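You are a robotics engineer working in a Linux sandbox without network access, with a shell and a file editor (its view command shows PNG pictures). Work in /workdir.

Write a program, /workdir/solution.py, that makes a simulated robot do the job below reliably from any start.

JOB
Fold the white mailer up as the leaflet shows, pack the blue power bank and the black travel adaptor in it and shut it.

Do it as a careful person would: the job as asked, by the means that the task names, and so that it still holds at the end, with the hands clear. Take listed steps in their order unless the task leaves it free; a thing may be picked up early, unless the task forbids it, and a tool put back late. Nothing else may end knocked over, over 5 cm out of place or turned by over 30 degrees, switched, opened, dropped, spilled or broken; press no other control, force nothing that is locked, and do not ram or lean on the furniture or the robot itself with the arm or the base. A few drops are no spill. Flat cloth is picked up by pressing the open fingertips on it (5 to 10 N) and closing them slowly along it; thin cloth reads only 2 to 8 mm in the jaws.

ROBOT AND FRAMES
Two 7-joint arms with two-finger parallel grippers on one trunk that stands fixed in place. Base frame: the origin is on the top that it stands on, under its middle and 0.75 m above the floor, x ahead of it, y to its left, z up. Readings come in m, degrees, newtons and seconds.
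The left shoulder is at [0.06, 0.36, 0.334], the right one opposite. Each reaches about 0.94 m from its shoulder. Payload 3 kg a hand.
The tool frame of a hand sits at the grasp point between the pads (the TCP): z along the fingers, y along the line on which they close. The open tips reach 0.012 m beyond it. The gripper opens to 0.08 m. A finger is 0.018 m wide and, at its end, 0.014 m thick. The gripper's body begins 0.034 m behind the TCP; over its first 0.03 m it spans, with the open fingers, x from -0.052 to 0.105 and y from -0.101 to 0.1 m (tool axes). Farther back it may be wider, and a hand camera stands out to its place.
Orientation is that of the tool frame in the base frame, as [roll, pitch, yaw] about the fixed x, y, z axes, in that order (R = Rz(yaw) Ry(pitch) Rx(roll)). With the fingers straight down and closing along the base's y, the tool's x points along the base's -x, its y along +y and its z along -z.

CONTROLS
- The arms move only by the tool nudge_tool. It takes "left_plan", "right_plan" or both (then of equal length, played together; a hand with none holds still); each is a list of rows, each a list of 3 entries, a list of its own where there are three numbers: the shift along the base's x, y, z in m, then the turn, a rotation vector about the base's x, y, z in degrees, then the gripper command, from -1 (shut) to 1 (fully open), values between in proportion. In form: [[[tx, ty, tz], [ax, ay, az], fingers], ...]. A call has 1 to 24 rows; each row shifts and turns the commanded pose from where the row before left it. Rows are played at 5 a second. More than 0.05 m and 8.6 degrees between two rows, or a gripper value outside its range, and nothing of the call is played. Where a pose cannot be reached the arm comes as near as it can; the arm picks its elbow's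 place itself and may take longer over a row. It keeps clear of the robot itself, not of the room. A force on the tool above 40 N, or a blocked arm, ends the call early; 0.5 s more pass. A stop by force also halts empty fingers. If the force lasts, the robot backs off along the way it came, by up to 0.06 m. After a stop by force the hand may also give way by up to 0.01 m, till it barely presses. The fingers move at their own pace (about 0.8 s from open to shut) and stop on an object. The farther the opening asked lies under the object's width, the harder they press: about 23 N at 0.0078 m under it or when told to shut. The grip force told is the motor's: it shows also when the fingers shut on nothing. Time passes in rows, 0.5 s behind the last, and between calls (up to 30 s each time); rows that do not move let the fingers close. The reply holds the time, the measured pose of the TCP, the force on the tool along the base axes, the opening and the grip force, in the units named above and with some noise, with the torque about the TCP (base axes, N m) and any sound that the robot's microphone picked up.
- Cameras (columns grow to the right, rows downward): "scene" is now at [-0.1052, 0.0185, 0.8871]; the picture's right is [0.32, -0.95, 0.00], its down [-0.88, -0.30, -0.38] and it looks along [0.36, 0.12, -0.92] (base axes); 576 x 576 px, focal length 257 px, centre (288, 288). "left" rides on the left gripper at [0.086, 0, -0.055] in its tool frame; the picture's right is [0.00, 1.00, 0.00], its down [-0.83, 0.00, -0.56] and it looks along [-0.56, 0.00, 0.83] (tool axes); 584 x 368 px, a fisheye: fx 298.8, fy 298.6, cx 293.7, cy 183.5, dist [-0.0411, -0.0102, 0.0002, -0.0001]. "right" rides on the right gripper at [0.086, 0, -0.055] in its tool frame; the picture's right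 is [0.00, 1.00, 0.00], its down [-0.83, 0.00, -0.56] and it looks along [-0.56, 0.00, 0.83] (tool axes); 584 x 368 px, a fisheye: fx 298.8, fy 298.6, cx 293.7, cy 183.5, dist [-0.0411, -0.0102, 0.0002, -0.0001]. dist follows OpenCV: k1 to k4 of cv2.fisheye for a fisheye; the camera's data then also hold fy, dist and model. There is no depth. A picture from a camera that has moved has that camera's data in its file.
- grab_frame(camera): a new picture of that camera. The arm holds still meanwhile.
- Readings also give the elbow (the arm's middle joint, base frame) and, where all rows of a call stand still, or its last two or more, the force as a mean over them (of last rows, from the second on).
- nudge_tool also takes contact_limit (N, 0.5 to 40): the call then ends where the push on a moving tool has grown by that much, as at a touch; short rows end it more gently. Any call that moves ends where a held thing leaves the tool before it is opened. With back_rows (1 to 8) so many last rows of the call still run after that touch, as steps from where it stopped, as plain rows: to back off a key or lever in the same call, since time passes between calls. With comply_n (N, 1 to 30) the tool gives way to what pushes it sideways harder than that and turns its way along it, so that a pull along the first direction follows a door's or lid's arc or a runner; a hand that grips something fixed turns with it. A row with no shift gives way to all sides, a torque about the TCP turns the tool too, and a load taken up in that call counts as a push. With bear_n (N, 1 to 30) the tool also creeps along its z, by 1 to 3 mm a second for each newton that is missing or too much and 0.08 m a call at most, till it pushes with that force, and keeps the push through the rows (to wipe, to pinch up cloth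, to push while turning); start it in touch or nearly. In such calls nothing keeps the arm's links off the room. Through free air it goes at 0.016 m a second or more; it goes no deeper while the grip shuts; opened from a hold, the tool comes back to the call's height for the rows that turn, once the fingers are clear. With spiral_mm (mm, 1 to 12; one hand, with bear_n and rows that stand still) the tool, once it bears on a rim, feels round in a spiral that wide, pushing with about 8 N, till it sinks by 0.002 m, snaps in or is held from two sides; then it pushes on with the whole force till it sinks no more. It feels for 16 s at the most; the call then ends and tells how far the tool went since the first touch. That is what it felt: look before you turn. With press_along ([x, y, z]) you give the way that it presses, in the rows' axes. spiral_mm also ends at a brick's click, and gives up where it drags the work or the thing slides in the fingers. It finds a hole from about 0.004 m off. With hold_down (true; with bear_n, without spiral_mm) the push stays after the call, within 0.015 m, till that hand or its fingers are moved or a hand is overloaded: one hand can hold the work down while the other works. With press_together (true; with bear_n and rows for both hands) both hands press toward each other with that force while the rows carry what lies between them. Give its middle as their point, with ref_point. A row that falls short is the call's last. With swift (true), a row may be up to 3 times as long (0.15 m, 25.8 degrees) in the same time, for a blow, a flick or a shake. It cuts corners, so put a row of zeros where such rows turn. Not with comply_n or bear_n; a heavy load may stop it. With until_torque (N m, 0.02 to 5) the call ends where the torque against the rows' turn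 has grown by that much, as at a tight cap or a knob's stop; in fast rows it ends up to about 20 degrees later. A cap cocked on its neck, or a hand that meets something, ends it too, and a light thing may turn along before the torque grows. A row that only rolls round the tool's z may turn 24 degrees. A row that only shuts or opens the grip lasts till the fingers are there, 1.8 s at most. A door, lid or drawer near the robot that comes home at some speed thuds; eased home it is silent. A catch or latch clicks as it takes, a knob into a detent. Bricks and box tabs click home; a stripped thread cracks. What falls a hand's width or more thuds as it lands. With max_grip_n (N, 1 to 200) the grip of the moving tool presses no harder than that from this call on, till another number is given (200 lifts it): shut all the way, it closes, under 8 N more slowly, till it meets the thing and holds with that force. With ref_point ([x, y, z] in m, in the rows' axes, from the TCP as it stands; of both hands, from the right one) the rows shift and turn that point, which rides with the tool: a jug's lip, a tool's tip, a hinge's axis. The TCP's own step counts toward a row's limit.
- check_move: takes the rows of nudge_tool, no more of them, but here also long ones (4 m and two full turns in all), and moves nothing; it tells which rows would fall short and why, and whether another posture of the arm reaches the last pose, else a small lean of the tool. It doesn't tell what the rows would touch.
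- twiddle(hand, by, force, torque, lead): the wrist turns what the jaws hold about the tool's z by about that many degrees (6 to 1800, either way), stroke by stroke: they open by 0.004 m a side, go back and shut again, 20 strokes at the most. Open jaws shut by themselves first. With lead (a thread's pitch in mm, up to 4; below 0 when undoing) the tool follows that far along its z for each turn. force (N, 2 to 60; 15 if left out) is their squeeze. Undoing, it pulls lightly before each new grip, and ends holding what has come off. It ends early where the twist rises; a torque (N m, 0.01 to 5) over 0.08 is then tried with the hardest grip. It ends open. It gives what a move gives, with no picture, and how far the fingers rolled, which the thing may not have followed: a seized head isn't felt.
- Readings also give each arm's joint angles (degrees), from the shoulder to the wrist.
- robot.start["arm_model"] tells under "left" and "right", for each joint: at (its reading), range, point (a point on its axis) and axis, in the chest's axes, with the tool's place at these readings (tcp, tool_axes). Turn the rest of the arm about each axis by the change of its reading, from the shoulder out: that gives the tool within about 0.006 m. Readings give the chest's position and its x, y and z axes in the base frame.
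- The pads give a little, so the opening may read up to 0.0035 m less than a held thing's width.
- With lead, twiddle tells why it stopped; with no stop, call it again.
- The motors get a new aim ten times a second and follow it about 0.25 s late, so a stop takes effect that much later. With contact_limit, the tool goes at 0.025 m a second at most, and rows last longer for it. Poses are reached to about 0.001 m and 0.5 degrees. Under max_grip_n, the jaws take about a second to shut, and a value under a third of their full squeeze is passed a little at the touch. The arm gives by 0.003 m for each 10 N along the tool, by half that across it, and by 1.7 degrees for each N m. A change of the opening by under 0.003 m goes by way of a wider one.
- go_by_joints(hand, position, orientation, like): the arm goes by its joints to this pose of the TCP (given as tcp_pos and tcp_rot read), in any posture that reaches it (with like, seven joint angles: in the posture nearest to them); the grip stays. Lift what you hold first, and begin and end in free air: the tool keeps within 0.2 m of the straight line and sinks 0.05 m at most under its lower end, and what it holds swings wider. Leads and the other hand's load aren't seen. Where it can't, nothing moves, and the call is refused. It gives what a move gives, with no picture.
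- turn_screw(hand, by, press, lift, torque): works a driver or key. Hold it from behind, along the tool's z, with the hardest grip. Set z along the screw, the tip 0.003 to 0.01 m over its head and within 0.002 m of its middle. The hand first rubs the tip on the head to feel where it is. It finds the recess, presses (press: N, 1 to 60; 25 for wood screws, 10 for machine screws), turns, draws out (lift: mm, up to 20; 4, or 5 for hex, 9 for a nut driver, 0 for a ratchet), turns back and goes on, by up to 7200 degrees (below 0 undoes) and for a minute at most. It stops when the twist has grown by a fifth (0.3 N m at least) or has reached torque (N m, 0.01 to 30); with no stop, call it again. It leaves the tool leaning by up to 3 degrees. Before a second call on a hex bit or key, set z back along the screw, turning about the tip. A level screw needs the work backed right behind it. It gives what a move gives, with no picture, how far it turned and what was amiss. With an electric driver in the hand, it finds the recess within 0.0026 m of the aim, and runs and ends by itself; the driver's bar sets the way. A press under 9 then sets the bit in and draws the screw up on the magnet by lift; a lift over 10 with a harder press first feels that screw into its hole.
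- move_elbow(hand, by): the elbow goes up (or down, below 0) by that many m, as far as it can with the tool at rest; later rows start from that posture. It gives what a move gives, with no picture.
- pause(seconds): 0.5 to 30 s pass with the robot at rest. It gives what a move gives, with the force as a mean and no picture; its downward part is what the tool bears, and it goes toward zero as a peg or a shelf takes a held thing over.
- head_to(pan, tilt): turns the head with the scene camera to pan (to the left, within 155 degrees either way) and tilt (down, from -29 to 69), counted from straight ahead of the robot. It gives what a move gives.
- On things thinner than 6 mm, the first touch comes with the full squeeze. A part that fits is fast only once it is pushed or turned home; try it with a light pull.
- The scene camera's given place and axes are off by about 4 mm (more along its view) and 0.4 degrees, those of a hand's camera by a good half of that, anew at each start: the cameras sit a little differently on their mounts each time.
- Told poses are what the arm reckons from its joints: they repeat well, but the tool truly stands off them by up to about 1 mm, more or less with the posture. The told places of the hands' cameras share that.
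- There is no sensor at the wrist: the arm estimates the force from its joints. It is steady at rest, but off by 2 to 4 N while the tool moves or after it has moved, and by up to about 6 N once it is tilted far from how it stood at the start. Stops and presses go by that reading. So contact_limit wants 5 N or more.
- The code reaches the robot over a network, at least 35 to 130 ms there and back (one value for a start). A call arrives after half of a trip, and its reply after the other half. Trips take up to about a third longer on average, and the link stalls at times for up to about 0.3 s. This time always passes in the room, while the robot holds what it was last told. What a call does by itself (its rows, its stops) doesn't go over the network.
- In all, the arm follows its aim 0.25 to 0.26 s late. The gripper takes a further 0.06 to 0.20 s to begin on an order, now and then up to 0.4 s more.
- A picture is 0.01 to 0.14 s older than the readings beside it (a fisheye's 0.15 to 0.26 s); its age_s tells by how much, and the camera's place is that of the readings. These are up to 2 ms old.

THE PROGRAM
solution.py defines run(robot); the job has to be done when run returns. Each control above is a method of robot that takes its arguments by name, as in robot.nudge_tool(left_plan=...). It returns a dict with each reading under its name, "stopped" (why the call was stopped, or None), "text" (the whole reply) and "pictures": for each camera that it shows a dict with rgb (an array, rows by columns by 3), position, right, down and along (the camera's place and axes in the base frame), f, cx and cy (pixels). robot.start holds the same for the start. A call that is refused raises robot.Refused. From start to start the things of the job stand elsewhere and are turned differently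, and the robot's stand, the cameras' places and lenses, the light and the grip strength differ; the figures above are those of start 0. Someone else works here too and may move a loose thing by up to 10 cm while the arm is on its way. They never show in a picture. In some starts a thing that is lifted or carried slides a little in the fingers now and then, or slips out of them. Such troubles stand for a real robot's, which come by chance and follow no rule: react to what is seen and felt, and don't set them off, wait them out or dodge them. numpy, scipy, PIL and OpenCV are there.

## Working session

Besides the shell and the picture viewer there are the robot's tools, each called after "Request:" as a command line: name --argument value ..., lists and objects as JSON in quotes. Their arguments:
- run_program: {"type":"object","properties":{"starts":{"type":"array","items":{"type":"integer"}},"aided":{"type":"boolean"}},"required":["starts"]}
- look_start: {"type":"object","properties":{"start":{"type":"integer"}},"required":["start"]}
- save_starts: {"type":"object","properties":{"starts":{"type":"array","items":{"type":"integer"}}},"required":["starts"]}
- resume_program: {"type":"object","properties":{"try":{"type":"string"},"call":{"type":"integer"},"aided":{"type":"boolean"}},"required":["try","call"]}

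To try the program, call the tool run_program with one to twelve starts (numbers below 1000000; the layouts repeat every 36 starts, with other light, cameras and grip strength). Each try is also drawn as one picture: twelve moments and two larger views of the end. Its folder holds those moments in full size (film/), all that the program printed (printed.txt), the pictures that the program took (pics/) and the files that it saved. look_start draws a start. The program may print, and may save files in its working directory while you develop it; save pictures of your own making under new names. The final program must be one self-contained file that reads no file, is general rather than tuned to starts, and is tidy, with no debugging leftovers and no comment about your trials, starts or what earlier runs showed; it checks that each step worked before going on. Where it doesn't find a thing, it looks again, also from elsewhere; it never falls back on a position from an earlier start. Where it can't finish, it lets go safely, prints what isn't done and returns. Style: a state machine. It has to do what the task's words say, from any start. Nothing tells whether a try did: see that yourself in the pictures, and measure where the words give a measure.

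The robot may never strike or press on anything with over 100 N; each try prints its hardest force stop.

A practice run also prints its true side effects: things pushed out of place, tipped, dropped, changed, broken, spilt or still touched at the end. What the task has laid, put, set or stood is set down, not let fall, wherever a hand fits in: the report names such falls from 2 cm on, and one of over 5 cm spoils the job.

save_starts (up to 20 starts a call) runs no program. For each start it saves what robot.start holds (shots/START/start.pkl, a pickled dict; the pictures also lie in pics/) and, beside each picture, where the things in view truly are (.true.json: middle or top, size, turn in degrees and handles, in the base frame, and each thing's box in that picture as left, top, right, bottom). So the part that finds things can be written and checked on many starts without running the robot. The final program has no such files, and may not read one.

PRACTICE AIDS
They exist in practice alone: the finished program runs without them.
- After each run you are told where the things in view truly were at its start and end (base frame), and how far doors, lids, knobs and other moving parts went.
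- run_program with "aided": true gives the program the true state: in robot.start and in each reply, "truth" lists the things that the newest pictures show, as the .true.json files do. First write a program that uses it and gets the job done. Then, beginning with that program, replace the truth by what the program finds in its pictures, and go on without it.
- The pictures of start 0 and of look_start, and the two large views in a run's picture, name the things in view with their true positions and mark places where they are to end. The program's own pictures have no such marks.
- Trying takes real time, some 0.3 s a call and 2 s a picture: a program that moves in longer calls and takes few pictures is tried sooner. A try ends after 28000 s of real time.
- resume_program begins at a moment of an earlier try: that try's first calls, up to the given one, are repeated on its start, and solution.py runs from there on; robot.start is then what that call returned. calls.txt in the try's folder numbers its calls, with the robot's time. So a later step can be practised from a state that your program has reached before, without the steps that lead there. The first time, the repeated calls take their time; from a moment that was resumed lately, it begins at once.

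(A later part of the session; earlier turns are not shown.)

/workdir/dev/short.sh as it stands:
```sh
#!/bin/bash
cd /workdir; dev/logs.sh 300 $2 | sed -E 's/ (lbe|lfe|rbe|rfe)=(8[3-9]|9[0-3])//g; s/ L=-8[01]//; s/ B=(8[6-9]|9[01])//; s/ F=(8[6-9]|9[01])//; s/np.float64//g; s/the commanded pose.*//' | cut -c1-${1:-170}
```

Request:
run_program --starts '[0,1,3,16,19,24,29,26]' --aided true

```text
start 0: the program ran to its end; ended at 641 s after 384 calls; force stops 1, the hardest at 40 N; side effects: none; picture: runs/067_start0/film.png
truly, at the start (base frame, m): white mailer middle [0.229, 0.227, 0.002], turned 122.0 degrees; blue power bank middle [0.151, -0.184, 0.011], turned -51.0 degrees; white mailer inside top [0.225, 0.225, 0.003], turned 122.0 degrees; black travel adaptor middle [0.314, 0.6, 0.013], turned -57.0 degrees; white mailer right front ear middle [0.249, 0.378, 0.002], turned to -0.0 degrees (shut 90.0, open 0.0); white mailer left inner wall middle [0.339, 0.049, 0.002], turned to 0.0 degrees (shut 90.0, open 0.0); white mailer left front ear middle [0.373, 0.178, 0.002], turned to -0.0 degrees (shut 90.0, open 0.0); white mailer left wall top middle [0.318, 0.083, 0.002], turned to 0.0 degrees (shut 90.0, open 0.0); white mailer front wall middle [0.312, 0.279, 0.002], turned to 0.0 degrees (shut 90.0, open 0.0); white mailer left outer wall middle [0.297, 0.117, 0.002], turned to 0.0 degrees (shut 90.0, open 0.0); white mailer right wall top middle [0.139, 0.371, 0.002], turned to 0.0 degrees (shut 90.0, open 0.0); white mailer right outer wall middle [0.16, 0.338, 0.002], turned to 0.0 degrees (shut 90.0, open 0.0); white mailer right inner wall middle [0.119, 0.405, 0.002], turned to 0.0 degrees (shut 90.0, open 0.0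)
truly, at the end (base frame, m): white mailer middle [0.15, 0.0, 0.002], turned -90.0 degrees; blue power bank middle [0.22, 0.7, 0.011], turned 154.0 degrees; white mailer inside top [0.154, 0.0, 0.003], turned -90.0 degrees; black travel adaptor middle [0.314, 0.6, 0.013], turned -57.0 degrees; white mailer left lid wing middle [0.345, 0.083, 0.029], turned to 86.7 degrees (shut 90.0, open 0.0); white mailer right lid wing middle [0.344, -0.084, 0.029], turned to 87.5 degrees (shut 90.0, open 0.0); white mailer left back ear middle [0.247, 0.118, 0.002], turned to 0.2 degrees (shut 90.0, open 0.0); white mailer right back ear middle [0.246, -0.118, 0.002], turned to 0.1 degrees (shut 90.0, open 0.0); white mailer left inner wall middle [0.151, 0.21, 0.002], turned to -0.0 degrees (shut 90.0, open 0.0); white mailer right inner wall middle [0.149, -0.209, 0.002], turned to -0.0 degrees (shut 90.0, open 0.0); white mailer left wall top middle [0.151, 0.17, 0.002], turned to 0.0 degrees (shut 90.0, open 0.0); white mailer right wall top middle [0.149, -0.169, 0.002], turned to 0.0 degrees (shut 90.0, open 0.0); white mailer tuck flap middle [0.421, -0.001, 0.03], turned to 58.2 degrees (shut 90.0, open 0.0); white mailer left outer wall middle [0.15, 0.13, 0.002], turned to 0.0 degrees (shut 90.0, open 0.0); white mailer right outer wall middle [0.149, -0.13, 0.002], turned to 0.0 degrees (shut 90.0, open 0.0); white mailer lid middle [0.344, 0.0, 0.002], turned to 0.0 degrees (shut 90.0, open 0.0)
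truly, parts that move: white mailer right front ear turns from 90 (shut) to 0 (open) degrees: -0 at the start, -0 to 0.2 on the way, 0.1 at the end; white mailer left inner wall turns from 90 (shut) to 0 (open) degrees: 0 at the start, -0.5 to 0 on the way, -0 at the end; white mailer left front ear turns from 90 (shut) to 0 (open) degrees: -0 at the start, -0 to 0.1 on the way, 0.1 at the end; white mailer left wall top turns from 90 (shut) to 0 (open) degrees: 0 at the start, -0.4 to 0 on the way, 0 at the end; white mailer front wall turns from 90 (shut) to 0 (open) degrees: 0 at the start, 0 to 0 on the way, 0 at the end; white mailer left outer wall turns from 90 (shut) to 0 (open) degrees: 0 at the start, 0 to 0.4 on the way, 0 at the end; white mailer right wall top turns from 90 (shut) to 0 (open) degrees: 0 at the start, 0 to 0 on the way, 0 at the end; white mailer right outer wall turns from 90 (shut) to 0 (open) degrees: 0 at the start, 0 to 0.2 on the way, 0 at the end
While folding the back wall: a move was stopped or fell short.
While folding the back wall: a move was stopped or fell short.
While folding the back wall: a move was stopped or fell short.
While folding the back wall: a move was stopped or fell short.
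While folding the back wall: a move was stopped or fell short.
Not done: folding the back wall, folding the front wall, turning the left ears in, turning the right ears in, locking the right side, locking the left side, packing the power bank and the adaptor, shutting the lid.

start 1: the program ran to its end; ended at 646 s after 368 calls; force stops 4, the hardest at 40 N; side effects: none; picture: runs/067_start1/film.png
truly, at the start (base frame, m): white mailer middle [0.191, -0.16, 0.002], turned 101.0 degrees; blue power bank middle [0.065, 0.132, 0.011], turned -94.0 degrees; white mailer inside top [0.187, -0.16, 0.003], turned 101.0 degrees; black travel adaptor middle [0.224, -0.564, 0.013], turned 68.0 degrees; red t-shirt middle [0.552, -0.06, 0.023], its own corners (two of the hem, then the upper outer ends) [[0.636, -0.092, 0.007], [0.553, -0.105, 0.026], [0.521, -0.012, 0.006], [0.629, -0.176, 0.006]], the middle of its top edge [0.461, -0.054, 0.008], 25% lying open; laundry tray middle [0.56, -0.21, 0.02], turned -90.0 degrees; folded teal t-shirt middle [0.305, -0.798, 0.031], turned -89.0 degrees; yellow long-sleeved t-shirt middle [0.565, -0.356, 0.024], its own corners (two of the hem, then the upper outer ends) [[0.627, -0.316, 0.009], [0.631, -0.356, 0.006], [0.601, -0.435, 0.008], [0.488, -0.348, 0.006]], the middle of its top edge [0.589, -0.438, 0.006], 18% lying open; folded teal t-shirt middle [0.314, -0.793, 0.01], turned -91.0 degrees
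truly, at the end (base frame, m): white mailer middle [0.151, 0.0, 0.002], turned -90.0 degrees; blue power bank middle [0.1, -0.721, 0.011], turned 179.0 degrees; white mailer inside top [0.155, 0.0, 0.003], turned -90.0 degrees; black travel adaptor middle [0.224, -0.564, 0.013], turned 68.0 degrees; mailer leaflet middle [0.574, 0.35, 0.133], turned -92.0 degrees; yellow long-sleeved t-shirt middle [0.568, -0.356, 0.024], its own corners (two of the hem, then the upper outer ends) [[0.631, -0.317, 0.009], [0.634, -0.358, 0.006], [0.603, -0.436, 0.008], [0.492, -0.347, 0.006]], the middle of its top edge [0.591, -0.439, 0.006], 18% lying open; laundry tray middle [0.565, -0.21, 0.02], turned -91.0 degrees; white mailer right lid wing middle [0.345, -0.084, 0.029], turned to 87.8 degrees (shut 90.0, open 0.0); white mailer left lid wing middle [0.346, 0.083, 0.029], turned to 85.9 degrees (shut 90.0, open 0.0); white mailer right back ear middle [0.247, -0.118, 0.002], turned to 0.1 degrees (shut 90.0, open 0.0); white mailer left back ear middle [0.248, 0.117, 0.002], turned to 0.3 degrees (shut 90.0, open 0.0); white mailer left inner wall middle [0.152, 0.209, 0.002], turned to 0.0 degrees (shut 90.0, open 0.0); white mailer right inner wall middle [0.15, -0.209, 0.002], turned to -0.0 degrees (shut 90.0, open 0.0); red t-shirt middle [0.558, -0.06, 0.023], its own corners (two of the hem, then the upper outer ends) [[0.641, -0.093, 0.007], [0.558, -0.105, 0.025], [0.528, -0.013, 0.006], [0.634, -0.177, 0.006]], the middle of its top edge [0.467, -0.053, 0.008], 25% lying open; white mailer left wall top middle [0.152, 0.17, 0.002], turned to 0.0 degrees (shut 90.0, open 0.0); white mailer right wall top middle [0.15, -0.17, 0.002], turned to 0.0 degrees (shut 90.0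, open 0.0)
truly, parts that move: white mailer left inner wall turns from 90 (shut) to 0 (open) degrees: 0 at the start, 0 to 0.1 on the way, 0 at the end; white mailer left front ear turns from 90 (shut) to 0 (open) degrees: -0 at the start, -0 to 0.1 on the way, 0.1 at the end; white mailer left wall top turns from 90 (shut) to 0 (open) degrees: 0 at the start, -0.1 to 0 on the way, 0 at the end; white mailer left outer wall turns from 90 (shut) to 0 (open) degrees: -0 at the start, -0 to 0.1 on the way, 0 at the end; white mailer front wall turns from 90 (shut) to 0 (open) degrees: 0 at the start, 0 to 0.1 on the way, 0 at the end; white mailer right front ear turns from 90 (shut) to 0 (open) degrees: -0 at the start, -0 to 0.1 on the way, 0.1 at the end; white mailer right outer wall turns from 90 (shut) to 0 (open) degrees: 0 at the start, 0 to 0.1 on the way, 0 at the end; white mailer left back ear turns from 90 (shut) to 0 (open) degrees: 0 at the start, 0 to 0.3 on the way, 0.3 at the end
While folding the back wall: a move was stopped or fell short.
While folding the back wall: a move was stopped or fell short.
While folding the back wall: a move was stopped or fell short.
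While folding the back wall: a move was stopped or fell short.
While folding the back wall: a move was stopped or fell short.
Not done: folding the back wall, folding the front wall, turning the left ears in, turning the right ears in, locking the right side, locking the left side, packing the power bank and the adaptor, shutting the lid.

start 3: the program ran to its end; ended at 178 s after 124 calls; force stops 0; side effects: none; picture: runs/067_start3/film.png
truly, at the start (base frame, m): white mailer middle [0.175, 0.109, 0.002], turned 135.0 degrees; blue power bank middle [0.232, 0.538, 0.011], turned 89.0 degrees; white mailer inside top [0.172, 0.106, 0.003], turned 135.0 degrees; black travel adaptor middle [0.078, -0.22, 0.013], turned -169.0 degrees; yellow long-sleeved t-shirt middle [0.565, 0.044, 0.024], its own corners (two of the hem, then the upper outer ends) [[0.627, 0.084, 0.009], [0.631, 0.043, 0.006], [0.601, -0.035, 0.008], [0.488, 0.052, 0.006]], the middle of its top edge [0.589, -0.039, 0.006], 18% lying open; laundry tray middle [0.56, 0.19, 0.02], turned -90.0 degrees; white mailer left front ear middle [0.326, 0.094, 0.002], turned to -0.0 degrees (shut 90.0, open 0.0); red t-shirt middle [0.552, 0.34, 0.023], its own corners (two of the hem, then the upper outer ends) [[0.636, 0.308, 0.007], [0.553, 0.295, 0.026], [0.521, 0.387, 0.006], [0.629, 0.224, 0.006]], the middle of its top edge [0.461, 0.346, 0.008], 25% lying open; white mailer left inner wall middle [0.323, -0.039, 0.002], turned to 0.0 degrees (shut 90.0, open 0.0); white mailer left wall top middle [0.295, -0.011, 0.002], turned to 0.0 degrees (shut 90.0, open 0.0); white mailer left outer wall middle [0.267, 0.017, 0.002], turned to 0.0 degrees (shut 90.0, open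 0.0)
truly, at the end (base frame, m): white mailer middle [0.175, 0.109, 0.002], turned 135.0 degrees; blue power bank middle [0.232, 0.538, 0.011], turned 89.0 degrees; white mailer inside top [0.172, 0.106, 0.003], turned 135.0 degrees; black travel adaptor middle [0.078, -0.22, 0.013], turned -169.0 degrees; folded teal t-shirt middle [0.305, -0.398, 0.031], turned -89.0 degrees; red t-shirt middle [0.552, 0.34, 0.023], its own corners (two of the hem, then the upper outer ends) [[0.636, 0.308, 0.007], [0.553, 0.295, 0.026], [0.521, 0.387, 0.006], [0.629, 0.224, 0.006]], the middle of its top edge [0.461, 0.346, 0.008], 25% lying open; folded teal t-shirt middle [0.313, -0.393, 0.01], turned -91.0 degrees; laundry tray middle [0.56, 0.19, 0.02], turned -90.0 degrees; white mailer front wall middle [0.244, 0.178, 0.002], turned to 0.0 degrees (shut 90.0, open 0.0); white mailer right front ear middle [0.16, 0.26, 0.002], turned to -0.0 degrees (shut 90.0, open 0.0); white mailer left front ear middle [0.326, 0.094, 0.002], turned to -0.0 degrees (shut 90.0, open 0.0); yellow long-sleeved t-shirt middle [0.565, 0.044, 0.024], its own corners (two of the hem, then the upper outer ends) [[0.627, 0.084, 0.009], [0.631, 0.043, 0.006], [0.601, -0.035, 0.008], [0.488, 0.052, 0.006]], the middle of its top edge [0.589, -0.039, 0.006], 18% lying open; white mailer left inner wall middle [0.323, -0.039, 0.002], turned to 0.0 degrees (shut 90.0, open 0.0); mailer leaflet middle [0.481, 0.743, 0.133], turned -88.0 degrees
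truly, parts that move: white mailer left front ear turns from 90 (shut) to 0 (open) degrees: -0 at the start, -0 to -0 on the way, -0 at the end; white mailer left inner wall turns from 90 (shut) to 0 (open) degrees: 0 at the start, 0 to 0 on the way, 0 at the end; white mailer left wall top turns from 90 (shut) to 0 (open) degrees: 0 at the start, 0 to 0 on the way, 0 at the end; white mailer left outer wall turns from 90 (shut) to 0 (open) degrees: 0 at the start, 0 to 0 on the way, 0 at the end; white mailer left back ear turns from 90 (shut) to 0 (open) degrees: 0 at the start, 0 to 0 on the way, 0 at the end; white mailer left lid wing turns from 90 (shut) to 0 (open) degrees: 0 at the start, 0 to 0 on the way, 0 at the end; white mailer front wall turns from 90 (shut) to 0 (open) degrees: 0 at the start, 0 to 0 on the way, 0 at the end; white mailer right front ear turns from 90 (shut) to 0 (open) degrees: -0 at the start, -0 to -0 on the way, -0 at the end
While making room: a move was stopped or fell short.
While making room: the fingers did not get the black travel adaptor.
While making room: the fingers did not get the black travel adaptor.
While making room: the fingers did not get the black travel adaptor.
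While making room: the fingers did not get the black travel adaptor.
While making room: the fingers did not get the black travel adaptor.
While making room: the fingers did not get the black travel adaptor.
While making room: the fingers did not get the black travel adaptor.
While making room: the fingers did not get the black travel adaptor.
Not done: making room, laying the blank out, creasing the tuck flap, folding the lid's wings, folding the back wall, folding the front wall, turning the left ears in, turning the right ears in, locking the right side, locking the left side, packing the power bank and the adaptor, shutting the lid.

start 16: the program ran to its end; ended at 691 s after 408 calls; force stops 1, the hardest at 40 N; side effects: ml bank on the floor; ml bank was dropped, not set down; picture: runs/067_start16/film.png
truly, at the start (base frame, m): white mailer middle [0.271, 0.351, 0.002], turned 111.0 degrees; blue power bank middle [0.313, -0.063, 0.011], turned 160.0 degrees; white mailer inside top [0.267, 0.35, 0.003], turned 111.0 degrees; black travel adaptor middle [0.029, 0.696, 0.013], turned 41.0 degrees; folded teal t-shirt middle [-0.005, 0.898, 0.031], turned 91.0 degrees; folded teal t-shirt middle [-0.013, 0.893, 0.01], turned 89.0 degrees; white mailer left inner wall middle [0.347, 0.157, 0.002], turned to 0.0 degrees (shut 90.0, open 0.0); white mailer right inner wall middle [0.194, 0.546, 0.002], turned to 0.0 degrees (shut 90.0, open 0.0); white mailer left wall top middle [0.333, 0.193, 0.002], turned to 0.0 degrees (shut 90.0, open 0.0); white mailer left front ear middle [0.404, 0.277, 0.002], turned to -0.0 degrees (shut 90.0, open 0.0); white mailer left outer wall middle [0.319, 0.23, 0.002], turned to 0.0 degrees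 (shut 90.0, open 0.0); white mailer right wall top middle [0.209, 0.509, 0.002], turned to 0.0 degrees (shut 90.0, open 0.0)
truly, at the end (base frame, m): white mailer middle [0.15, 0.0, 0.002], turned -90.0 degrees; white mailer inside top [0.154, 0.0, 0.003], turned -90.0 degrees; white mailer left lid wing middle [0.345, 0.084, 0.029], turned to 86.9 degrees (shut 90.0, open 0.0); white mailer right lid wing middle [0.345, -0.083, 0.029], turned to 87.2 degrees (shut 90.0, open 0.0); white mailer right back ear middle [0.247, -0.118, 0.002], turned to 0.1 degrees (shut 90.0, open 0.0); white mailer left back ear middle [0.247, 0.118, 0.002], turned to 0.2 degrees (shut 90.0, open 0.0); white mailer right inner wall middle [0.151, -0.209, 0.002], turned to -0.0 degrees (shut 90.0, open 0.0); white mailer left inner wall middle [0.15, 0.209, 0.002], turned to -0.0 degrees (shut 90.0, open 0.0); white mailer right wall top middle [0.151, -0.17, 0.002], turned to 0.0 degrees (shut 90.0, open 0.0); white mailer left wall top middle [0.15, 0.17, 0.002], turned to 0.0 degrees (shut 90.0, open 0.0); white mailer tuck flap middle [0.422, 0.001, 0.03], turned to 58.8 degrees (shut 90.0, open 0.0); white mailer right outer wall middle [0.151, -0.13, 0.002], turned to 0.0 degrees (shut 90.0, open 0.0); white mailer left outer wall middle [0.15, 0.13, 0.002], turned to 0.0 degrees (shut 90.0, open 0.0); white mailer lid middle [0.345, 0.0, 0.002], turned to -0.0 degrees (shut 90.0, open 0.0)
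truly, parts that move: white mailer left inner wall turns from 90 (shut) to 0 (open) degrees: 0 at the start, 0 to 0 on the way, -0 at the end; white mailer right inner wall turns from 90 (shut) to 0 (open) degrees: 0 at the start, 0 to 0 on the way, -0 at the end; white mailer left wall top turns from 90 (shut) to 0 (open) degrees: 0 at the start, 0 to 0.1 on the way, 0 at the end; white mailer left front ear turns from 90 (shut) to 0 (open) degrees: -0 at the start, -0 to -0 on the way, 0 at the end; white mailer left outer wall turns from 90 (shut) to 0 (open) degrees: 0 at the start, 0 to 0 on the way, 0 at the end; white mailer right wall top turns from 90 (shut) to 0 (open) degrees: 0 at the start, 0 to 0 on the way, 0 at the end; white mailer front wall turns from 90 (shut) to 0 (open) degrees: 0 at the start, -0.1 to 0 on the way, 0 at the end; white mailer right front ear turns from 90 (shut) to 0 (open) degrees: -0 at the start, -0 to -0 on the way, 0 at the end
While folding the back wall: a move was stopped or fell short.
While folding the back wall: a move was stopped or fell short.
While folding the back wall: a move was stopped or fell short.
While folding the back wall: a move was stopped or fell short.
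While folding the back wall: a move was stopped or fell short.
Not done: folding the back wall, folding the front wall, turning the left ears in, turning the right ears in, locking the right side, locking the left side, packing the power bank and the adaptor, shutting the lid.

start 19: the program ran to its end; ended at 503 s after 304 calls; force stops 0; side effects: ml bank on the floor; ml bank was dropped, not set down; picture: runs/067_start19/film.png
truly, at the start (base frame, m): white mailer middle [0.094, 0.197, 0.002], turned -10.0 degrees; blue power bank middle [0.25, -0.121, 0.011], turned -97.0 degrees; white mailer inside top [0.095, 0.2, 0.003], turned -10.0 degrees; black travel adaptor middle [0.003, 0.641, 0.013], turned -72.0 degrees; folded teal t-shirt middle [-0.054, 0.848, 0.031], turned 91.0 degrees; folded teal t-shirt middle [-0.063, 0.843, 0.01], turned 89.0 degrees; white mailer tuck flap middle [0.144, 0.479, 0.002], turned to -0.0 degrees (shut 90.0, open 0.0)
truly, at the end (base frame, m): white mailer middle [0.15, 0.0, 0.002], turned -90.0 degrees; white mailer inside top [0.154, 0.0, 0.003], turned -90.0 degrees; black travel adaptor middle [0.003, 0.641, 0.013], turned -72.0 degrees; white mailer left lid wing middle [0.345, 0.084, 0.029], turned to 87.0 degrees (shut 90.0, open 0.0); white mailer right lid wing middle [0.345, -0.083, 0.029], turned to 86.5 degrees (shut 90.0, open 0.0); white mailer left back ear middle [0.247, 0.118, 0.002], turned to 0.2 degrees (shut 90.0, open 0.0); white mailer right back ear middle [0.247, -0.117, 0.002], turned to 0.1 degrees (shut 90.0, open 0.0); white mailer left inner wall middle [0.15, 0.21, 0.002], turned to -0.0 degrees (shut 90.0, open 0.0); white mailer right inner wall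 middle [0.15, -0.209, 0.002], turned to 0.0 degrees (shut 90.0, open 0.0); white mailer left wall top middle [0.15, 0.17, 0.002], turned to 0.0 degrees (shut 90.0, open 0.0); white mailer right wall top middle [0.15, -0.169, 0.002], turned to -0.0 degrees (shut 90.0, open 0.0); white mailer tuck flap middle [0.422, 0.0, 0.029], turned to 58.8 degrees (shut 90.0, open 0.0); white mailer left outer wall middle [0.15, 0.13, 0.002], turned to 0.0 degrees (shut 90.0, open 0.0); white mailer right outer wall middle [0.15, -0.13, 0.002], turned to 0.0 degrees (shut 90.0, open 0.0); white mailer lid middle [0.345, 0.0, 0.002], turned to -0.5 degrees (shut 90.0, open 0.0)
truly, parts that move: white mailer tuck flap turns from 90 (shut) to 0 (open) degrees: -0 at the start, -0.2 to 106.8 on the way, 58.8 at the end; white mailer right lid wing turns from 90 (shut) to 0 (open) degrees: 0 at the start, 0 to 151.8 on the way, 86.5 at the end; white mailer right back ear turns from 90 (shut) to 0 (open) degrees: 0 at the start, 0 to 0.1 on the way, 0.1 at the end; white mailer lid turns from 90 (shut) to 0 (open) degrees: -0 at the start, -0.6 to 0.9 on the way, -0.5 at the end; white mailer right inner wall turns from 90 (shut) to 0 (open) degrees: 0 at the start, -0.7 to 0 on the way, 0 at the end; white mailer right wall top turns from 90 (shut) to 0 (open) degrees: 0 at the start, -0.6 to 0.4 on the way, -0 at the end; white mailer right outer wall turns from 90 (shut) to 0 (open) degrees: 0 at the start, -0.1 to 0.3 on the way, 0 at the end; white mailer right front ear turns from 90 (shut) to 0 (open) degrees: -0 at the start, -0 to 0.1 on the way, 0.1 at the end
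While folding the back wall: a move was stopped or fell short.
While folding the back wall: a move was stopped or fell short.
While folding the back wall: a move was stopped or fell short.
While folding the back wall: a move was stopped or fell short.
While folding the back wall: a move was stopped or fell short.
Not done: folding the back wall, folding the front wall, turning the left ears in, turning the right ears in, locking the right side, locking the left side, packing the power bank and the adaptor, shutting the lid.

start 24: the program ran to its end; ended at 552 s after 330 calls; force stops 3, the hardest at 40 N; side effects: none; picture: runs/067_start24/film.png
truly, at the start (base frame, m): white mailer middle [0.16, 0.188, 0.002], turned -140.0 degrees; blue power bank middle [0.12, 0.568, 0.011], turned -107.0 degrees; white mailer inside top [0.162, 0.185, 0.003], turned -140.0 degrees; black travel adaptor middle [0.089, -0.173, 0.013], turned -122.0 degrees; yellow long-sleeved t-shirt middle [0.565, 0.044, 0.024], its own corners (two of the hem, then the upper outer ends) [[0.627, 0.084, 0.009], [0.631, 0.043, 0.006], [0.601, -0.035, 0.008], [0.488, 0.052, 0.006]], the middle of its top edge [0.589, -0.039, 0.006], 18% lying open; laundry tray middle [0.56, 0.19, 0.02], turned -90.0 degrees; white mailer left lid wing middle [0.369, 0.111, 0.002], turned to 0.0 degrees (shut 90.0, open 0.0); white mailer tuck flap middle [0.346, -0.031, 0.002], turned to -0.0 degrees (shut 90.0, open 0.0); red t-shirt middle [0.552, 0.34, 0.023], its own corners (two of the hem, then the upper outer ends) [[0.636, 0.308, 0.007], [0.553, 0.295, 0.026], [0.521, 0.387, 0.006], [0.629, 0.224, 0.006]], the middle of its top edge [0.461, 0.346, 0.008], 25% lying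 open; white mailer lid middle [0.286, 0.04, 0.002], turned to -0.0 degrees (shut 90.0, open 0.0); white mailer left back ear middle [0.312, 0.191, 0.002], turned to 0.0 degrees (shut 90.0, open 0.0); white mailer back wall middle [0.223, 0.113, 0.002], turned to -0.0 degrees (shut 90.0, open 0.0)
truly, at the end (base frame, m): white mailer middle [0.15, -0.001, 0.002], turned -90.0 degrees; white mailer inside top [0.154, -0.001, 0.003], turned -90.0 degrees; black travel adaptor middle [0.541, -0.421, 0.013], turned 173.0 degrees; folded teal t-shirt middle [0.305, -0.398, 0.031], turned -89.0 degrees; folded teal t-shirt middle [0.313, -0.393, 0.01], turned -91.0 degrees; red t-shirt middle [0.557, 0.343, 0.023], its own corners (two of the hem, then the upper outer ends) [[0.641, 0.313, 0.007], [0.559, 0.298, 0.025], [0.525, 0.39, 0.006], [0.636, 0.229, 0.006]], the middle of its top edge [0.466, 0.347, 0.008], 25% lying open; laundry tray middle [0.569, 0.193, 0.02], turned -89.0 degrees; white mailer left lid wing middle [0.344, 0.085, 0.029], turned to 83.9 degrees (shut 90.0, open 0.0); white mailer right lid wing middle [0.345, -0.083, 0.029], turned to 89.1 degrees (shut 90.0, open 0.0); white mailer right back ear middle [0.247, -0.118, 0.002], turned to 0.1 degrees (shut 90.0, open 0.0); white mailer left back ear middle [0.246, 0.117, 0.002], turned to 0.3 degrees (shut 90.0, open 0.0); white mailer right inner wall middle [0.151, -0.21, 0.002], turned to -0.0 degrees (shut 90.0, open 0.0); white mailer left inner wall middle [0.149, 0.208, 0.002], turned to -0.0 degrees (shut 90.0, open 0.0); white mailer right wall top middle [0.151, -0.171, 0.002], turned to 0.0 degrees (shut 90.0, open 0.0); white mailer left wall top middle [0.15, 0.169, 0.002], turned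 to 0.0 degrees (shut 90.0, open 0.0); yellow long-sleeved t-shirt middle [0.577, 0.048, 0.024], its own corners (two of the hem, then the upper outer ends) [[0.638, 0.089, 0.009], [0.643, 0.049, 0.006], [0.615, -0.03, 0.008], [0.5, 0.054, 0.006]], the middle of its top edge [0.603, -0.034, 0.006], 18% lying open
truly, parts that move: white mailer left lid wing turns from 90 (shut) to 0 (open) degrees: 0 at the start, -0.1 to 147.9 on the way, 83.9 at the end; white mailer tuck flap turns from 90 (shut) to 0 (open) degrees: -0 at the start, -0 to 107.9 on the way, 59.5 at the end; white mailer lid turns from 90 (shut) to 0 (open) degrees: -0 at the start, -0.1 to 0.7 on the way, -0 at the end; white mailer left back ear turns from 90 (shut) to 0 (open) degrees: 0 at the start, 0 to 0.3 on the way, 0.3 at the end; white mailer back wall turns from 90 (shut) to 0 (open) degrees: -0 at the start, -0 to 0.1 on the way, 0 at the end; white mailer left inner wall turns from 90 (shut) to 0 (open) degrees: 0 at the start, 0 to 0 on the way, -0 at the end; white mailer left wall top turns from 90 (shut) to 0 (open) degrees: 0 at the start, 0 to 0 on the way, 0 at the end; white mailer left outer wall turns from 90 (shut) to 0 (open) degrees: 0 at the start, 0 to 0 on the way, 0 at the end
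While creasing the tuck flap: a fingertip came down on something.
While folding the back wall: a move was stopped or fell short.
While folding the back wall: a move was stopped or fell short.
While folding the back wall: a move was stopped or fell short.
While folding the back wall: a move was stopped or fell short.
While folding the back wall: a move was stopped or fell short.
Not done: folding the back wall, folding the front wall, turning the left ears in, turning the right ears in, locking the right side, locking the left side, packing the power bank and the adaptor, shutting the lid.

start 29: the program ran to its end; ended at 603 s after 363 calls; force stops 1, the hardest at 40 N; side effects: ml bank on the floor; ml bank was dropped, not set down; picture: runs/067_start29/film.png
truly, at the start (base frame, m): white mailer middle [0.258, 0.268, 0.002], turned 67.0 degrees; blue power bank middle [0.091, -0.142, 0.011], turned 133.0 degrees; white mailer inside top [0.254, 0.269, 0.003], turned 67.0 degrees; black travel adaptor middle [0.187, 0.661, 0.013], turned 60.0 degrees; folded teal t-shirt middle [-0.004, 0.898, 0.031], turned 91.0 degrees; folded teal t-shirt middle [-0.013, 0.893, 0.01], turned 89.0 degrees; white mailer left front ear middle [0.301, 0.122, 0.002], turned to -0.0 degrees (shut 90.0, open 0.0); white mailer front wall middle [0.348, 0.23, 0.002], turned to 0.0 degrees (shut 90.0, open 0.0); white mailer left outer wall middle [0.207, 0.148, 0.002], turned to 0.0 degrees (shut 90.0, open 0.0); white mailer left wall top middle [0.192, 0.111, 0.002], turned to 0.0 degrees (shut 90.0, open 0.0); white mailer left inner wall middle [0.177, 0.075, 0.002], turned to 0.0 degrees (shut 90.0, open 0.0); white mailer right front ear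 middle [0.393, 0.338, 0.002], turned to -0.0 degrees (shut 90.0, open 0.0); white mailer right lid wing middle [0.121, 0.444, 0.002], turned to 0.0 degrees (shut 90.0, open 0.0)
truly, at the end (base frame, m): white mailer middle [0.15, 0.0, 0.002], turned -90.0 degrees; white mailer inside top [0.154, 0.0, 0.003], turned -90.0 degrees; white mailer left lid wing middle [0.345, 0.084, 0.029], turned to 86.6 degrees (shut 90.0, open 0.0); white mailer right lid wing middle [0.345, -0.083, 0.029], turned to 87.1 degrees (shut 90.0, open 0.0); white mailer left back ear middle [0.247, 0.118, 0.002], turned to 0.2 degrees (shut 90.0, open 0.0); white mailer right back ear middle [0.247, -0.117, 0.002], turned to 0.1 degrees (shut 90.0, open 0.0); white mailer left inner wall middle [0.151, 0.209, 0.002], turned to -0.0 degrees (shut 90.0, open 0.0); white mailer right inner wall middle [0.15, -0.209, 0.002], turned to -0.0 degrees (shut 90.0, open 0.0); white mailer left wall top middle [0.151, 0.17, 0.002], turned to 0.0 degrees (shut 90.0, open 0.0); white mailer right wall top middle [0.15, -0.169, 0.002], turned to -0.0 degrees (shut 90.0, open 0.0); white mailer tuck flap middle [0.422, 0.0, 0.03], turned to 58.3 degrees (shut 90.0, open 0.0); white mailer left outer wall middle [0.151, 0.13, 0.002], turned to -0.0 degrees (shut 90.0, open 0.0); white mailer right outer wall middle [0.15, -0.13, 0.002], turned to 0.0 degrees (shut 90.0, open 0.0); white mailer lid middle [0.345, 0.0, 0.002], turned to -0.2 degrees (shut 90.0, open 0.0)
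truly, parts that move: white mailer left front ear turns from 90 (shut) to 0 (open) degrees: -0 at the start, -0 to 0.5 on the way, 0.5 at the end; white mailer front wall turns from 90 (shut) to 0 (open) degrees: 0 at the start, 0 to 0.1 on the way, 0 at the end; white mailer left outer wall turns from 90 (shut) to 0 (open) degrees: 0 at the start, 0 to 0.1 on the way, -0 at the end; white mailer left wall top turns from 90 (shut) to 0 (open) degrees: 0 at the start, 0 to 0 on the way, 0 at the end; white mailer left inner wall turns from 90 (shut) to 0 (open) degrees: 0 at the start, 0 to 0 on the way, -0 at the end; white mailer right front ear turns from 90 (shut) to 0 (open) degrees: -0 at the start, -0 to 0.1 on the way, 0 at the end; white mailer right lid wing turns from 90 (shut) to 0 (open) degrees: 0 at the start, 0 to 152.9 on the way, 87.1 at the end; white mailer right inner wall turns from 90 (shut) to 0 (open) degrees: 0 at the start, -0.1 to 0 on the way, -0 at the end
While folding the back wall: a move was stopped or fell short.
While folding the back wall: a move was stopped or fell short.
While folding the back wall: a move was stopped or fell short.
While folding the back wall: a move was stopped or fell short.
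While folding the back wall: a move was stopped or fell short.
Not done: folding the back wall, folding the front wall, turning the left ears in, turning the right ears in, locking the right side, locking the left side, packing the power bank and the adaptor, shutting the lid.

start 26: the program ran to its end; ended at 674 s after 398 calls; force stops 1, the hardest at 40 N; side effects: none; picture: runs/067_start26/film.png
truly, at the start (base frame, m): white mailer middle [0.228, 0.082, 0.002], turned 87.0 degrees; blue power bank middle [0.26, -0.279, 0.011], turned 77.0 degrees; white mailer inside top [0.224, 0.082, 0.003], turned 87.0 degrees; black travel adaptor middle [0.312, 0.379, 0.013], turned 155.0 degrees; white mailer right front ear middle [0.33, 0.195, 0.002], turned to -0.0 degrees (shut 90.0, open 0.0); white mailer right inner wall middle [0.238, 0.291, 0.002], turned to 0.0 degrees (shut 90.0, open 0.0); white mailer right wall top middle [0.236, 0.252, 0.002], turned to 0.0 degrees (shut 90.0, open 0.0); white mailer right outer wall middle [0.234, 0.212, 0.002], turned to 0.0 degrees (shut 90.0, open 0.0)
truly, at the end (base frame, m): white mailer middle [0.151, -0.001, 0.002], turned -90.0 degrees; blue power bank middle [0.26, 0.66, 0.011], turned -34.0 degrees; white mailer inside top [0.155, -0.001, 0.003], turned -90.0 degrees; white mailer left lid wing middle [0.345, 0.084, 0.029], turned to 86.6 degrees (shut 90.0, open 0.0); white mailer right lid wing middle [0.346, -0.083, 0.029], turned to 86.8 degrees (shut 90.0, open 0.0); white mailer right back ear middle [0.248, -0.118, 0.002], turned to 0.2 degrees (shut 90.0, open 0.0); white mailer left back ear middle [0.247, 0.117, 0.002], turned to 0.2 degrees (shut 90.0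, open 0.0); white mailer right inner wall middle [0.151, -0.21, 0.002], turned to -0.0 degrees (shut 90.0, open 0.0); white mailer left inner wall middle [0.15, 0.209, 0.002], turned to -0.0 degrees (shut 90.0, open 0.0); white mailer right wall top middle [0.151, -0.17, 0.002], turned to 0.0 degrees (shut 90.0, open 0.0); white mailer left wall top middle [0.15, 0.169, 0.002], turned to -0.0 degrees (shut 90.0, open 0.0); white mailer tuck flap middle [0.421, 0.0, 0.03], turned to 59.8 degrees (shut 90.0, open 0.0); white mailer right outer wall middle [0.151, -0.131, 0.002], turned to 0.0 degrees (shut 90.0, open 0.0); white mailer left outer wall middle [0.15, 0.129, 0.002], turned to 0.0 degrees (shut 90.0, open 0.0); white mailer lid middle [0.345, 0.0, 0.002], turned to -0.0 degrees (shut 90.0, open 0.0)
truly, parts that move: white mailer right front ear turns from 90 (shut) to 0 (open) degrees: -0 at the start, -0 to 0.1 on the way, 0.1 at the end; white mailer right inner wall turns from 90 (shut) to 0 (open) degrees: 0 at the start, 0 to 0 on the way, -0 at the end; white mailer right wall top turns from 90 (shut) to 0 (open) degrees: 0 at the start, 0 to 0.1 on the way, 0 at the end; white mailer right outer wall turns from 90 (shut) to 0 (open) degrees: 0 at the start, 0 to 0 on the way, 0 at the end; white mailer left inner wall turns from 90 (shut) to 0 (open) degrees: 0 at the start, 0 to 0 on the way, -0 at the end; white mailer left front ear turns from 90 (shut) to 0 (open) degrees: -0 at the start, -0 to 0.2 on the way, 0.2 at the end; white mailer left wall top turns from 90 (shut) to 0 (open) degrees: 0 at the start, 0 to 0 on the way, -0 at the end; white mailer left outer wall turns from 90 (shut) to 0 (open) degrees: 0 at the start, 0 to 0 on the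 way, 0 at the end
While folding the back wall: a move was stopped or fell short.
While folding the back wall: a move was stopped or fell short.
While folding the back wall: a move was stopped or fell short.
While folding the back wall: a move was stopped or fell short.
While folding the back wall: a move was stopped or fell short.
Not done: folding the back wall, folding the front wall, turning the left ears in, turning the right ears in, locking the right side, locking the left side, packing the power bank and the adaptor, shutting the lid.
```

```bash
cd /workdir; sed -E 's/the commanded pose.*//' runs/067_start0/log.txt | cut -c1-230 | head -90
```

```text
== survey [0] t=0
== clear [15] t=20
  item blue  {'name': 'blue power bank', 'centre': [0.151, -0.184, 0.011], 'size': [0.054, 0.1, 0.022], 'yaw': -51.0, 'tilt': 0, 'foot_top_z': [0.0, 0.022]}
[24]   pick t=33 | box 229,227,122 
[27]   carry t=46 | box 229,227,122 
   [29] nudge_tool stopped in row 6 (left hand): the force on the tool changed by as much as was asked; 
[32]   set_down t=53 | box 229,227,122 
  item blue  {'name': 'blue power bank', 'centre': [0.22, 0.7, 0.011], 'size': [0.054, 0.1, 0.022], 'yaw': 154.0, 'tilt': 0, 'foot_top_z': [0.0, 0.022]}
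== clear [34] t=54
== lay_out [34] t=54
[37] blank t=58 | box 229,227,122 
[43]   push t=71 | box 190,273,138 
== lay_out [43] t=71
[46] blank t=75 | box 190,273,138 
[53]   push t=92 | box 188,369,177 
== lay_out [53] t=92
[56] blank t=94 | box 188,369,177 
[62]   drag t=112 | box 206,231,176 
== lay_out [62] t=112
[65] blank t=116 | box 206,231,176 
[72]   push t=132 | box 152,290,-146 
== lay_out [72] t=132
[75] blank t=135 | box 152,290,-146 
[81]   push t=148 | box 94,316,-134 
== lay_out [81] t=148
[84] blank t=150 | box 94,316,-134 
[91]   push t=168 | box 92,358,-97 
== lay_out [91] t=168
[94] blank t=170 | box 92,358,-97 
[100]   push t=181 | box 89,366,-90 
== lay_out [100] t=181
[103] blank t=183 | box 89,366,-90 
[109]   drag t=201 | box 112,261,-105 
== lay_out [109] t=201
[112] blank t=204 | box 112,261,-105 
[118]   push t=216 | box 54,266,-94 
== lay_out [118] t=216
[121] blank t=219 | box 54,266,-94 
[127]   push t=230 | box 54,271,-90 
== lay_out [127] t=230
[130] blank t=232 | box 54,271,-90 
[136]   drag t=249 | box 83,151,-102 
== lay_out [136] t=249
[139] blank t=252 | box 83,151,-102 
[145]   push t=264 | box 39,153,-94 
== lay_out [145] t=264
[148] blank t=266 | box 39,153,-94 
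[154]   push t=276 | box 24,153,-91 
== lay_out [154] t=276
[157] blank t=279 | box 24,153,-91 
[163]   drag t=296 | box 65,37,-98 
== lay_out [163] t=296
[166] blank t=300 | box 65,37,-98 
[172]   push t=312 | box 81,42,-91 
== lay_out [172] t=312
[175] blank t=315 | box 81,42,-91 
[180]   drag t=327 | box 56,-3,-92 
== lay_out [180] t=327
[183] blank t=331 | box 56,-3,-92 
== tuck [204] t=362
[211] SHAPE t=369 | box 56,-3,-92 
   [222] nudge_tool stopped in row 13 (right hand): the force on the tool changed by as much as was asked; 
[226]   prise t=395 | box 53,0,-93 T=15
[230]   bend t=406 | box 52,0,-93 T=59
== tuck [231] t=408
[238] SHAPE t=414 | box 52,0,-93 T=59
== wings [238] t=414
[244]   drag t=430 | box 138,0,-94 T=58
== wings [244] t=430
[251] SHAPE t=438 | box 138,0,-94 T=58
   [257] nudge_tool stopped in row 6 (right hand): the force on the tool passed its limit at 40 N (the readings are from after the 
[262]   prise t=458 | box 137,0,-93 T=58 lw=18 rw=17
[266]   bend t=472 | box 138,0,-93 T=58 lw=87 rw=87
== wings [267] t=475
[274] SHAPE t=481 | box 138,0,-93 T=58 lw=87 rw=87
== back [274] t=481
[282]   take_wing t=493 | box 138,-1,-93 T=58 lw=87 rw=90
   [285] nudge_tool  left hand out of reach, approached as far as the arm can: row 7 (row 7: the arm would meet the robot's body; short by 0.016 m and 0.0 degrees)
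[285] TROUBLE a move was stopped or fell short @back:1451>crease_back:1112>press:360>descend:339>must:284 t=499 | l [115,35,53] F[1,-1,0] g40 q[78,8,2,167,-2,5,82] | r [346,-82,32] F[-1,1,0] g3 q[42,18,1,154,-5,8,48] | box 150,1,-
== back [291] t=506
[298] SHAPE t=516 | box 150,0,-90 T=58 lw=87 rw=88
[306]   take_wing t=527 | box 150,0,-90 T=58 lw=87 rw=90
   REFUSED go_by_joints it found no way there; nothing moved
   [308] nudge_tool  left hand out of reach, approached as far as the arm can: row 12 (row 12: the arm would meet the other arm; short by 0.021 m and 0.0 degrees)
[308] TROUBLE a move was stopped or fell short @back:1451>crease_back:1111>hover:335>travel:311>swing:331>must:284 t=531 | l [225,67,215] F[2,-1,0] g40 q[31,-31,34,164,24,45,43] | r [346,-82,32] F[-1,1,2] g3 q[42,18,2,154,-3,8,46]
== back [311] t=536
[318] SHAPE t=546 | box 150,0,-90 T=58 lw=87 rw=88
[326]   take_wing t=557 | box 151,0,-90 T=58 lw=87 rw=90
   [329] nudge_tool  left hand out of reach, approached as far as the arm can: row 7 (row 7: the arm would meet the robot's body; short by 0.016 m and 0.0 degrees)
[329] TROUBLE a move was stopped or fell short @back:1451>crease_back:1112>press:360>descend:339>must:284 t=563 | l [115,35,54] F[2,1,-1] g40 q[78,8,2,167,-2,5,82] | r [346,-82,31] F[0,2,0] g3 q[42,18,1,154,-2,8,46] | box 150,0,-9
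```

```bash
cd /workdir; for s in 3 16 19 29; do echo "=== $s"; sed -E 's/the commanded pose.*//' runs/067_start$s/log.txt | cut -c1-330 | head -14; done
```

```text
=== 3
== survey [0] t=0
== clear [15] t=22
   REFUSED go_by_joints it found no way there; nothing moved
   [17] nudge_tool  left hand out of reach, approached as far as the arm can: row 23 (row 23: the arm would meet the other arm; short by 0.018 m and 4.0 degrees)
[17] TROUBLE a move was stopped or fell short @clear:1414>put_aside:816>pick:767>hover:335>travel:311>swing:331>must:284 t=30 | l [119,-200,208] F[-1,1,1] g80 q[48,12,30,129,50,41,57] | r [420,-360,260] F[-1,0,-1] g80 q[-1,-28,1,158,1,50,0] | box 175,109,135 
== clear [17] t=30
   REFUSED go_by_joints it found no way there; nothing moved
  item black {'name': 'black travel adaptor', 'centre': [0.078, -0.22, 0.013], 'size': [0.05, 0.056, 0.026], 'yaw': -169.0, 'tilt': 0, 'foot_top_z': [0.0, 0.026]}
[29]   set_down t=48 | box 175,109,135 
[29] TROUBLE the fingers did not get the black travel adaptor @clear:1414>put_aside:816>pick:779 t=48 | l [120,-200,209] F[-1,1,0] g80 q[46,12,31,129,49,40,58] | r [420,-360,260] F[0,0,0] g80 q[-1,-28,1,158,1,50,0] | box 175,109,135 
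== clear [29] t=48
   REFUSED go_by_joints it found no way there; nothing moved
  item black {'name': 'black travel adaptor', 'centre': [0.078, -0.22, 0.013], 'size': [0.05, 0.056, 0.026], 'yaw': -169.0, 'tilt': 0, 'foot_top_z': [0.0, 0.026]}
[41]   set_down t=66 | box 175,109,135 
=== 16
== survey [0] t=0
== clear [15] t=22
  item blue  {'name': 'blue power bank', 'centre': [0.313, -0.063, 0.011], 'size': [0.054, 0.1, 0.022], 'yaw': 160.0, 'tilt': 0, 'foot_top_z': [0.0, 0.022]}
[24]   pick t=34 | box 271,351,111 
[26]   carry t=42 | box 271,351,111 
   [29] nudge_tool  heard: thud, thud
[30]   set_down t=48 | box 271,351,111 
  item blue  {'name': 'blue power bank', 'centre': [0.279, -0.6, -0.739], 'size': [0.054, 0.1, 0.022], 'yaw': 42.0, 'tilt': 0, 'foot_top_z': [-0.75, -0.728]}
== clear [32] t=49
== lay_out [32] t=49
[35] blank t=53 | box 271,351,111 
[41]   drag t=70 | box 287,202,106 
== lay_out [41] t=70
[44] blank t=73 | box 287,202,106 
=== 19
== survey [0] t=0
== clear [15] t=23
  item blue  {'name': 'blue power bank', 'centre': [0.25, -0.121, 0.011], 'size': [0.054, 0.1, 0.022], 'yaw': -97.0, 'tilt': 0, 'foot_top_z': [0.0, 0.022]}
[24]   pick t=37 | box 94,197,-10 
[26]   carry t=45 | box 94,197,-10 
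   [29] nudge_tool  heard: thud, thud
[30]   set_down t=51 | box 94,197,-10 
  item blue  {'name': 'blue power bank', 'centre': [0.28, -0.599, -0.739], 'size': [0.054, 0.1, 0.022], 'yaw': -138.0, 'tilt': 0, 'foot_top_z': [-0.75, -0.728]}
== clear [32] t=52
== lay_out [32] t=52
[35] blank t=56 | box 94,197,-10 
[41]   drag t=73 | box 202,104,-10 
== lay_out [41] t=73
[44] blank t=76 | box 202,104,-10 
=== 29
== survey [0] t=0
== clear [15] t=23
  item blue  {'name': 'blue power bank', 'centre': [0.152, -0.05, 0.011], 'size': [0.054, 0.1, 0.022], 'yaw': 132.0, 'tilt': 0, 'foot_top_z': [0.0, 0.022]}
[23]   draw_out t=39 | box 258,268,67 
== clear [23] t=39
  item blue  {'name': 'blue power bank', 'centre': [0.152, -0.05, 0.011], 'size': [0.054, 0.1, 0.022], 'yaw': 132.0, 'tilt': 0, 'foot_top_z': [0.0, 0.022]}
[32]   pick t=52 | box 258,268,67 
[34]   carry t=62 | box 258,268,67 
   [37] nudge_tool  heard: thud, thud
[38]   set_down t=67 | box 258,268,67 
  item blue  {'name': 'blue power bank', 'centre': [0.28, -0.601, -0.739], 'size': [0.054, 0.1, 0.022], 'yaw': 90.0, 'tilt': 0, 'foot_top_z': [-0.75, -0.728]}
== clear [40] t=68
== lay_out [40] t=68
[43] blank t=72 | box 258,268,67 
```

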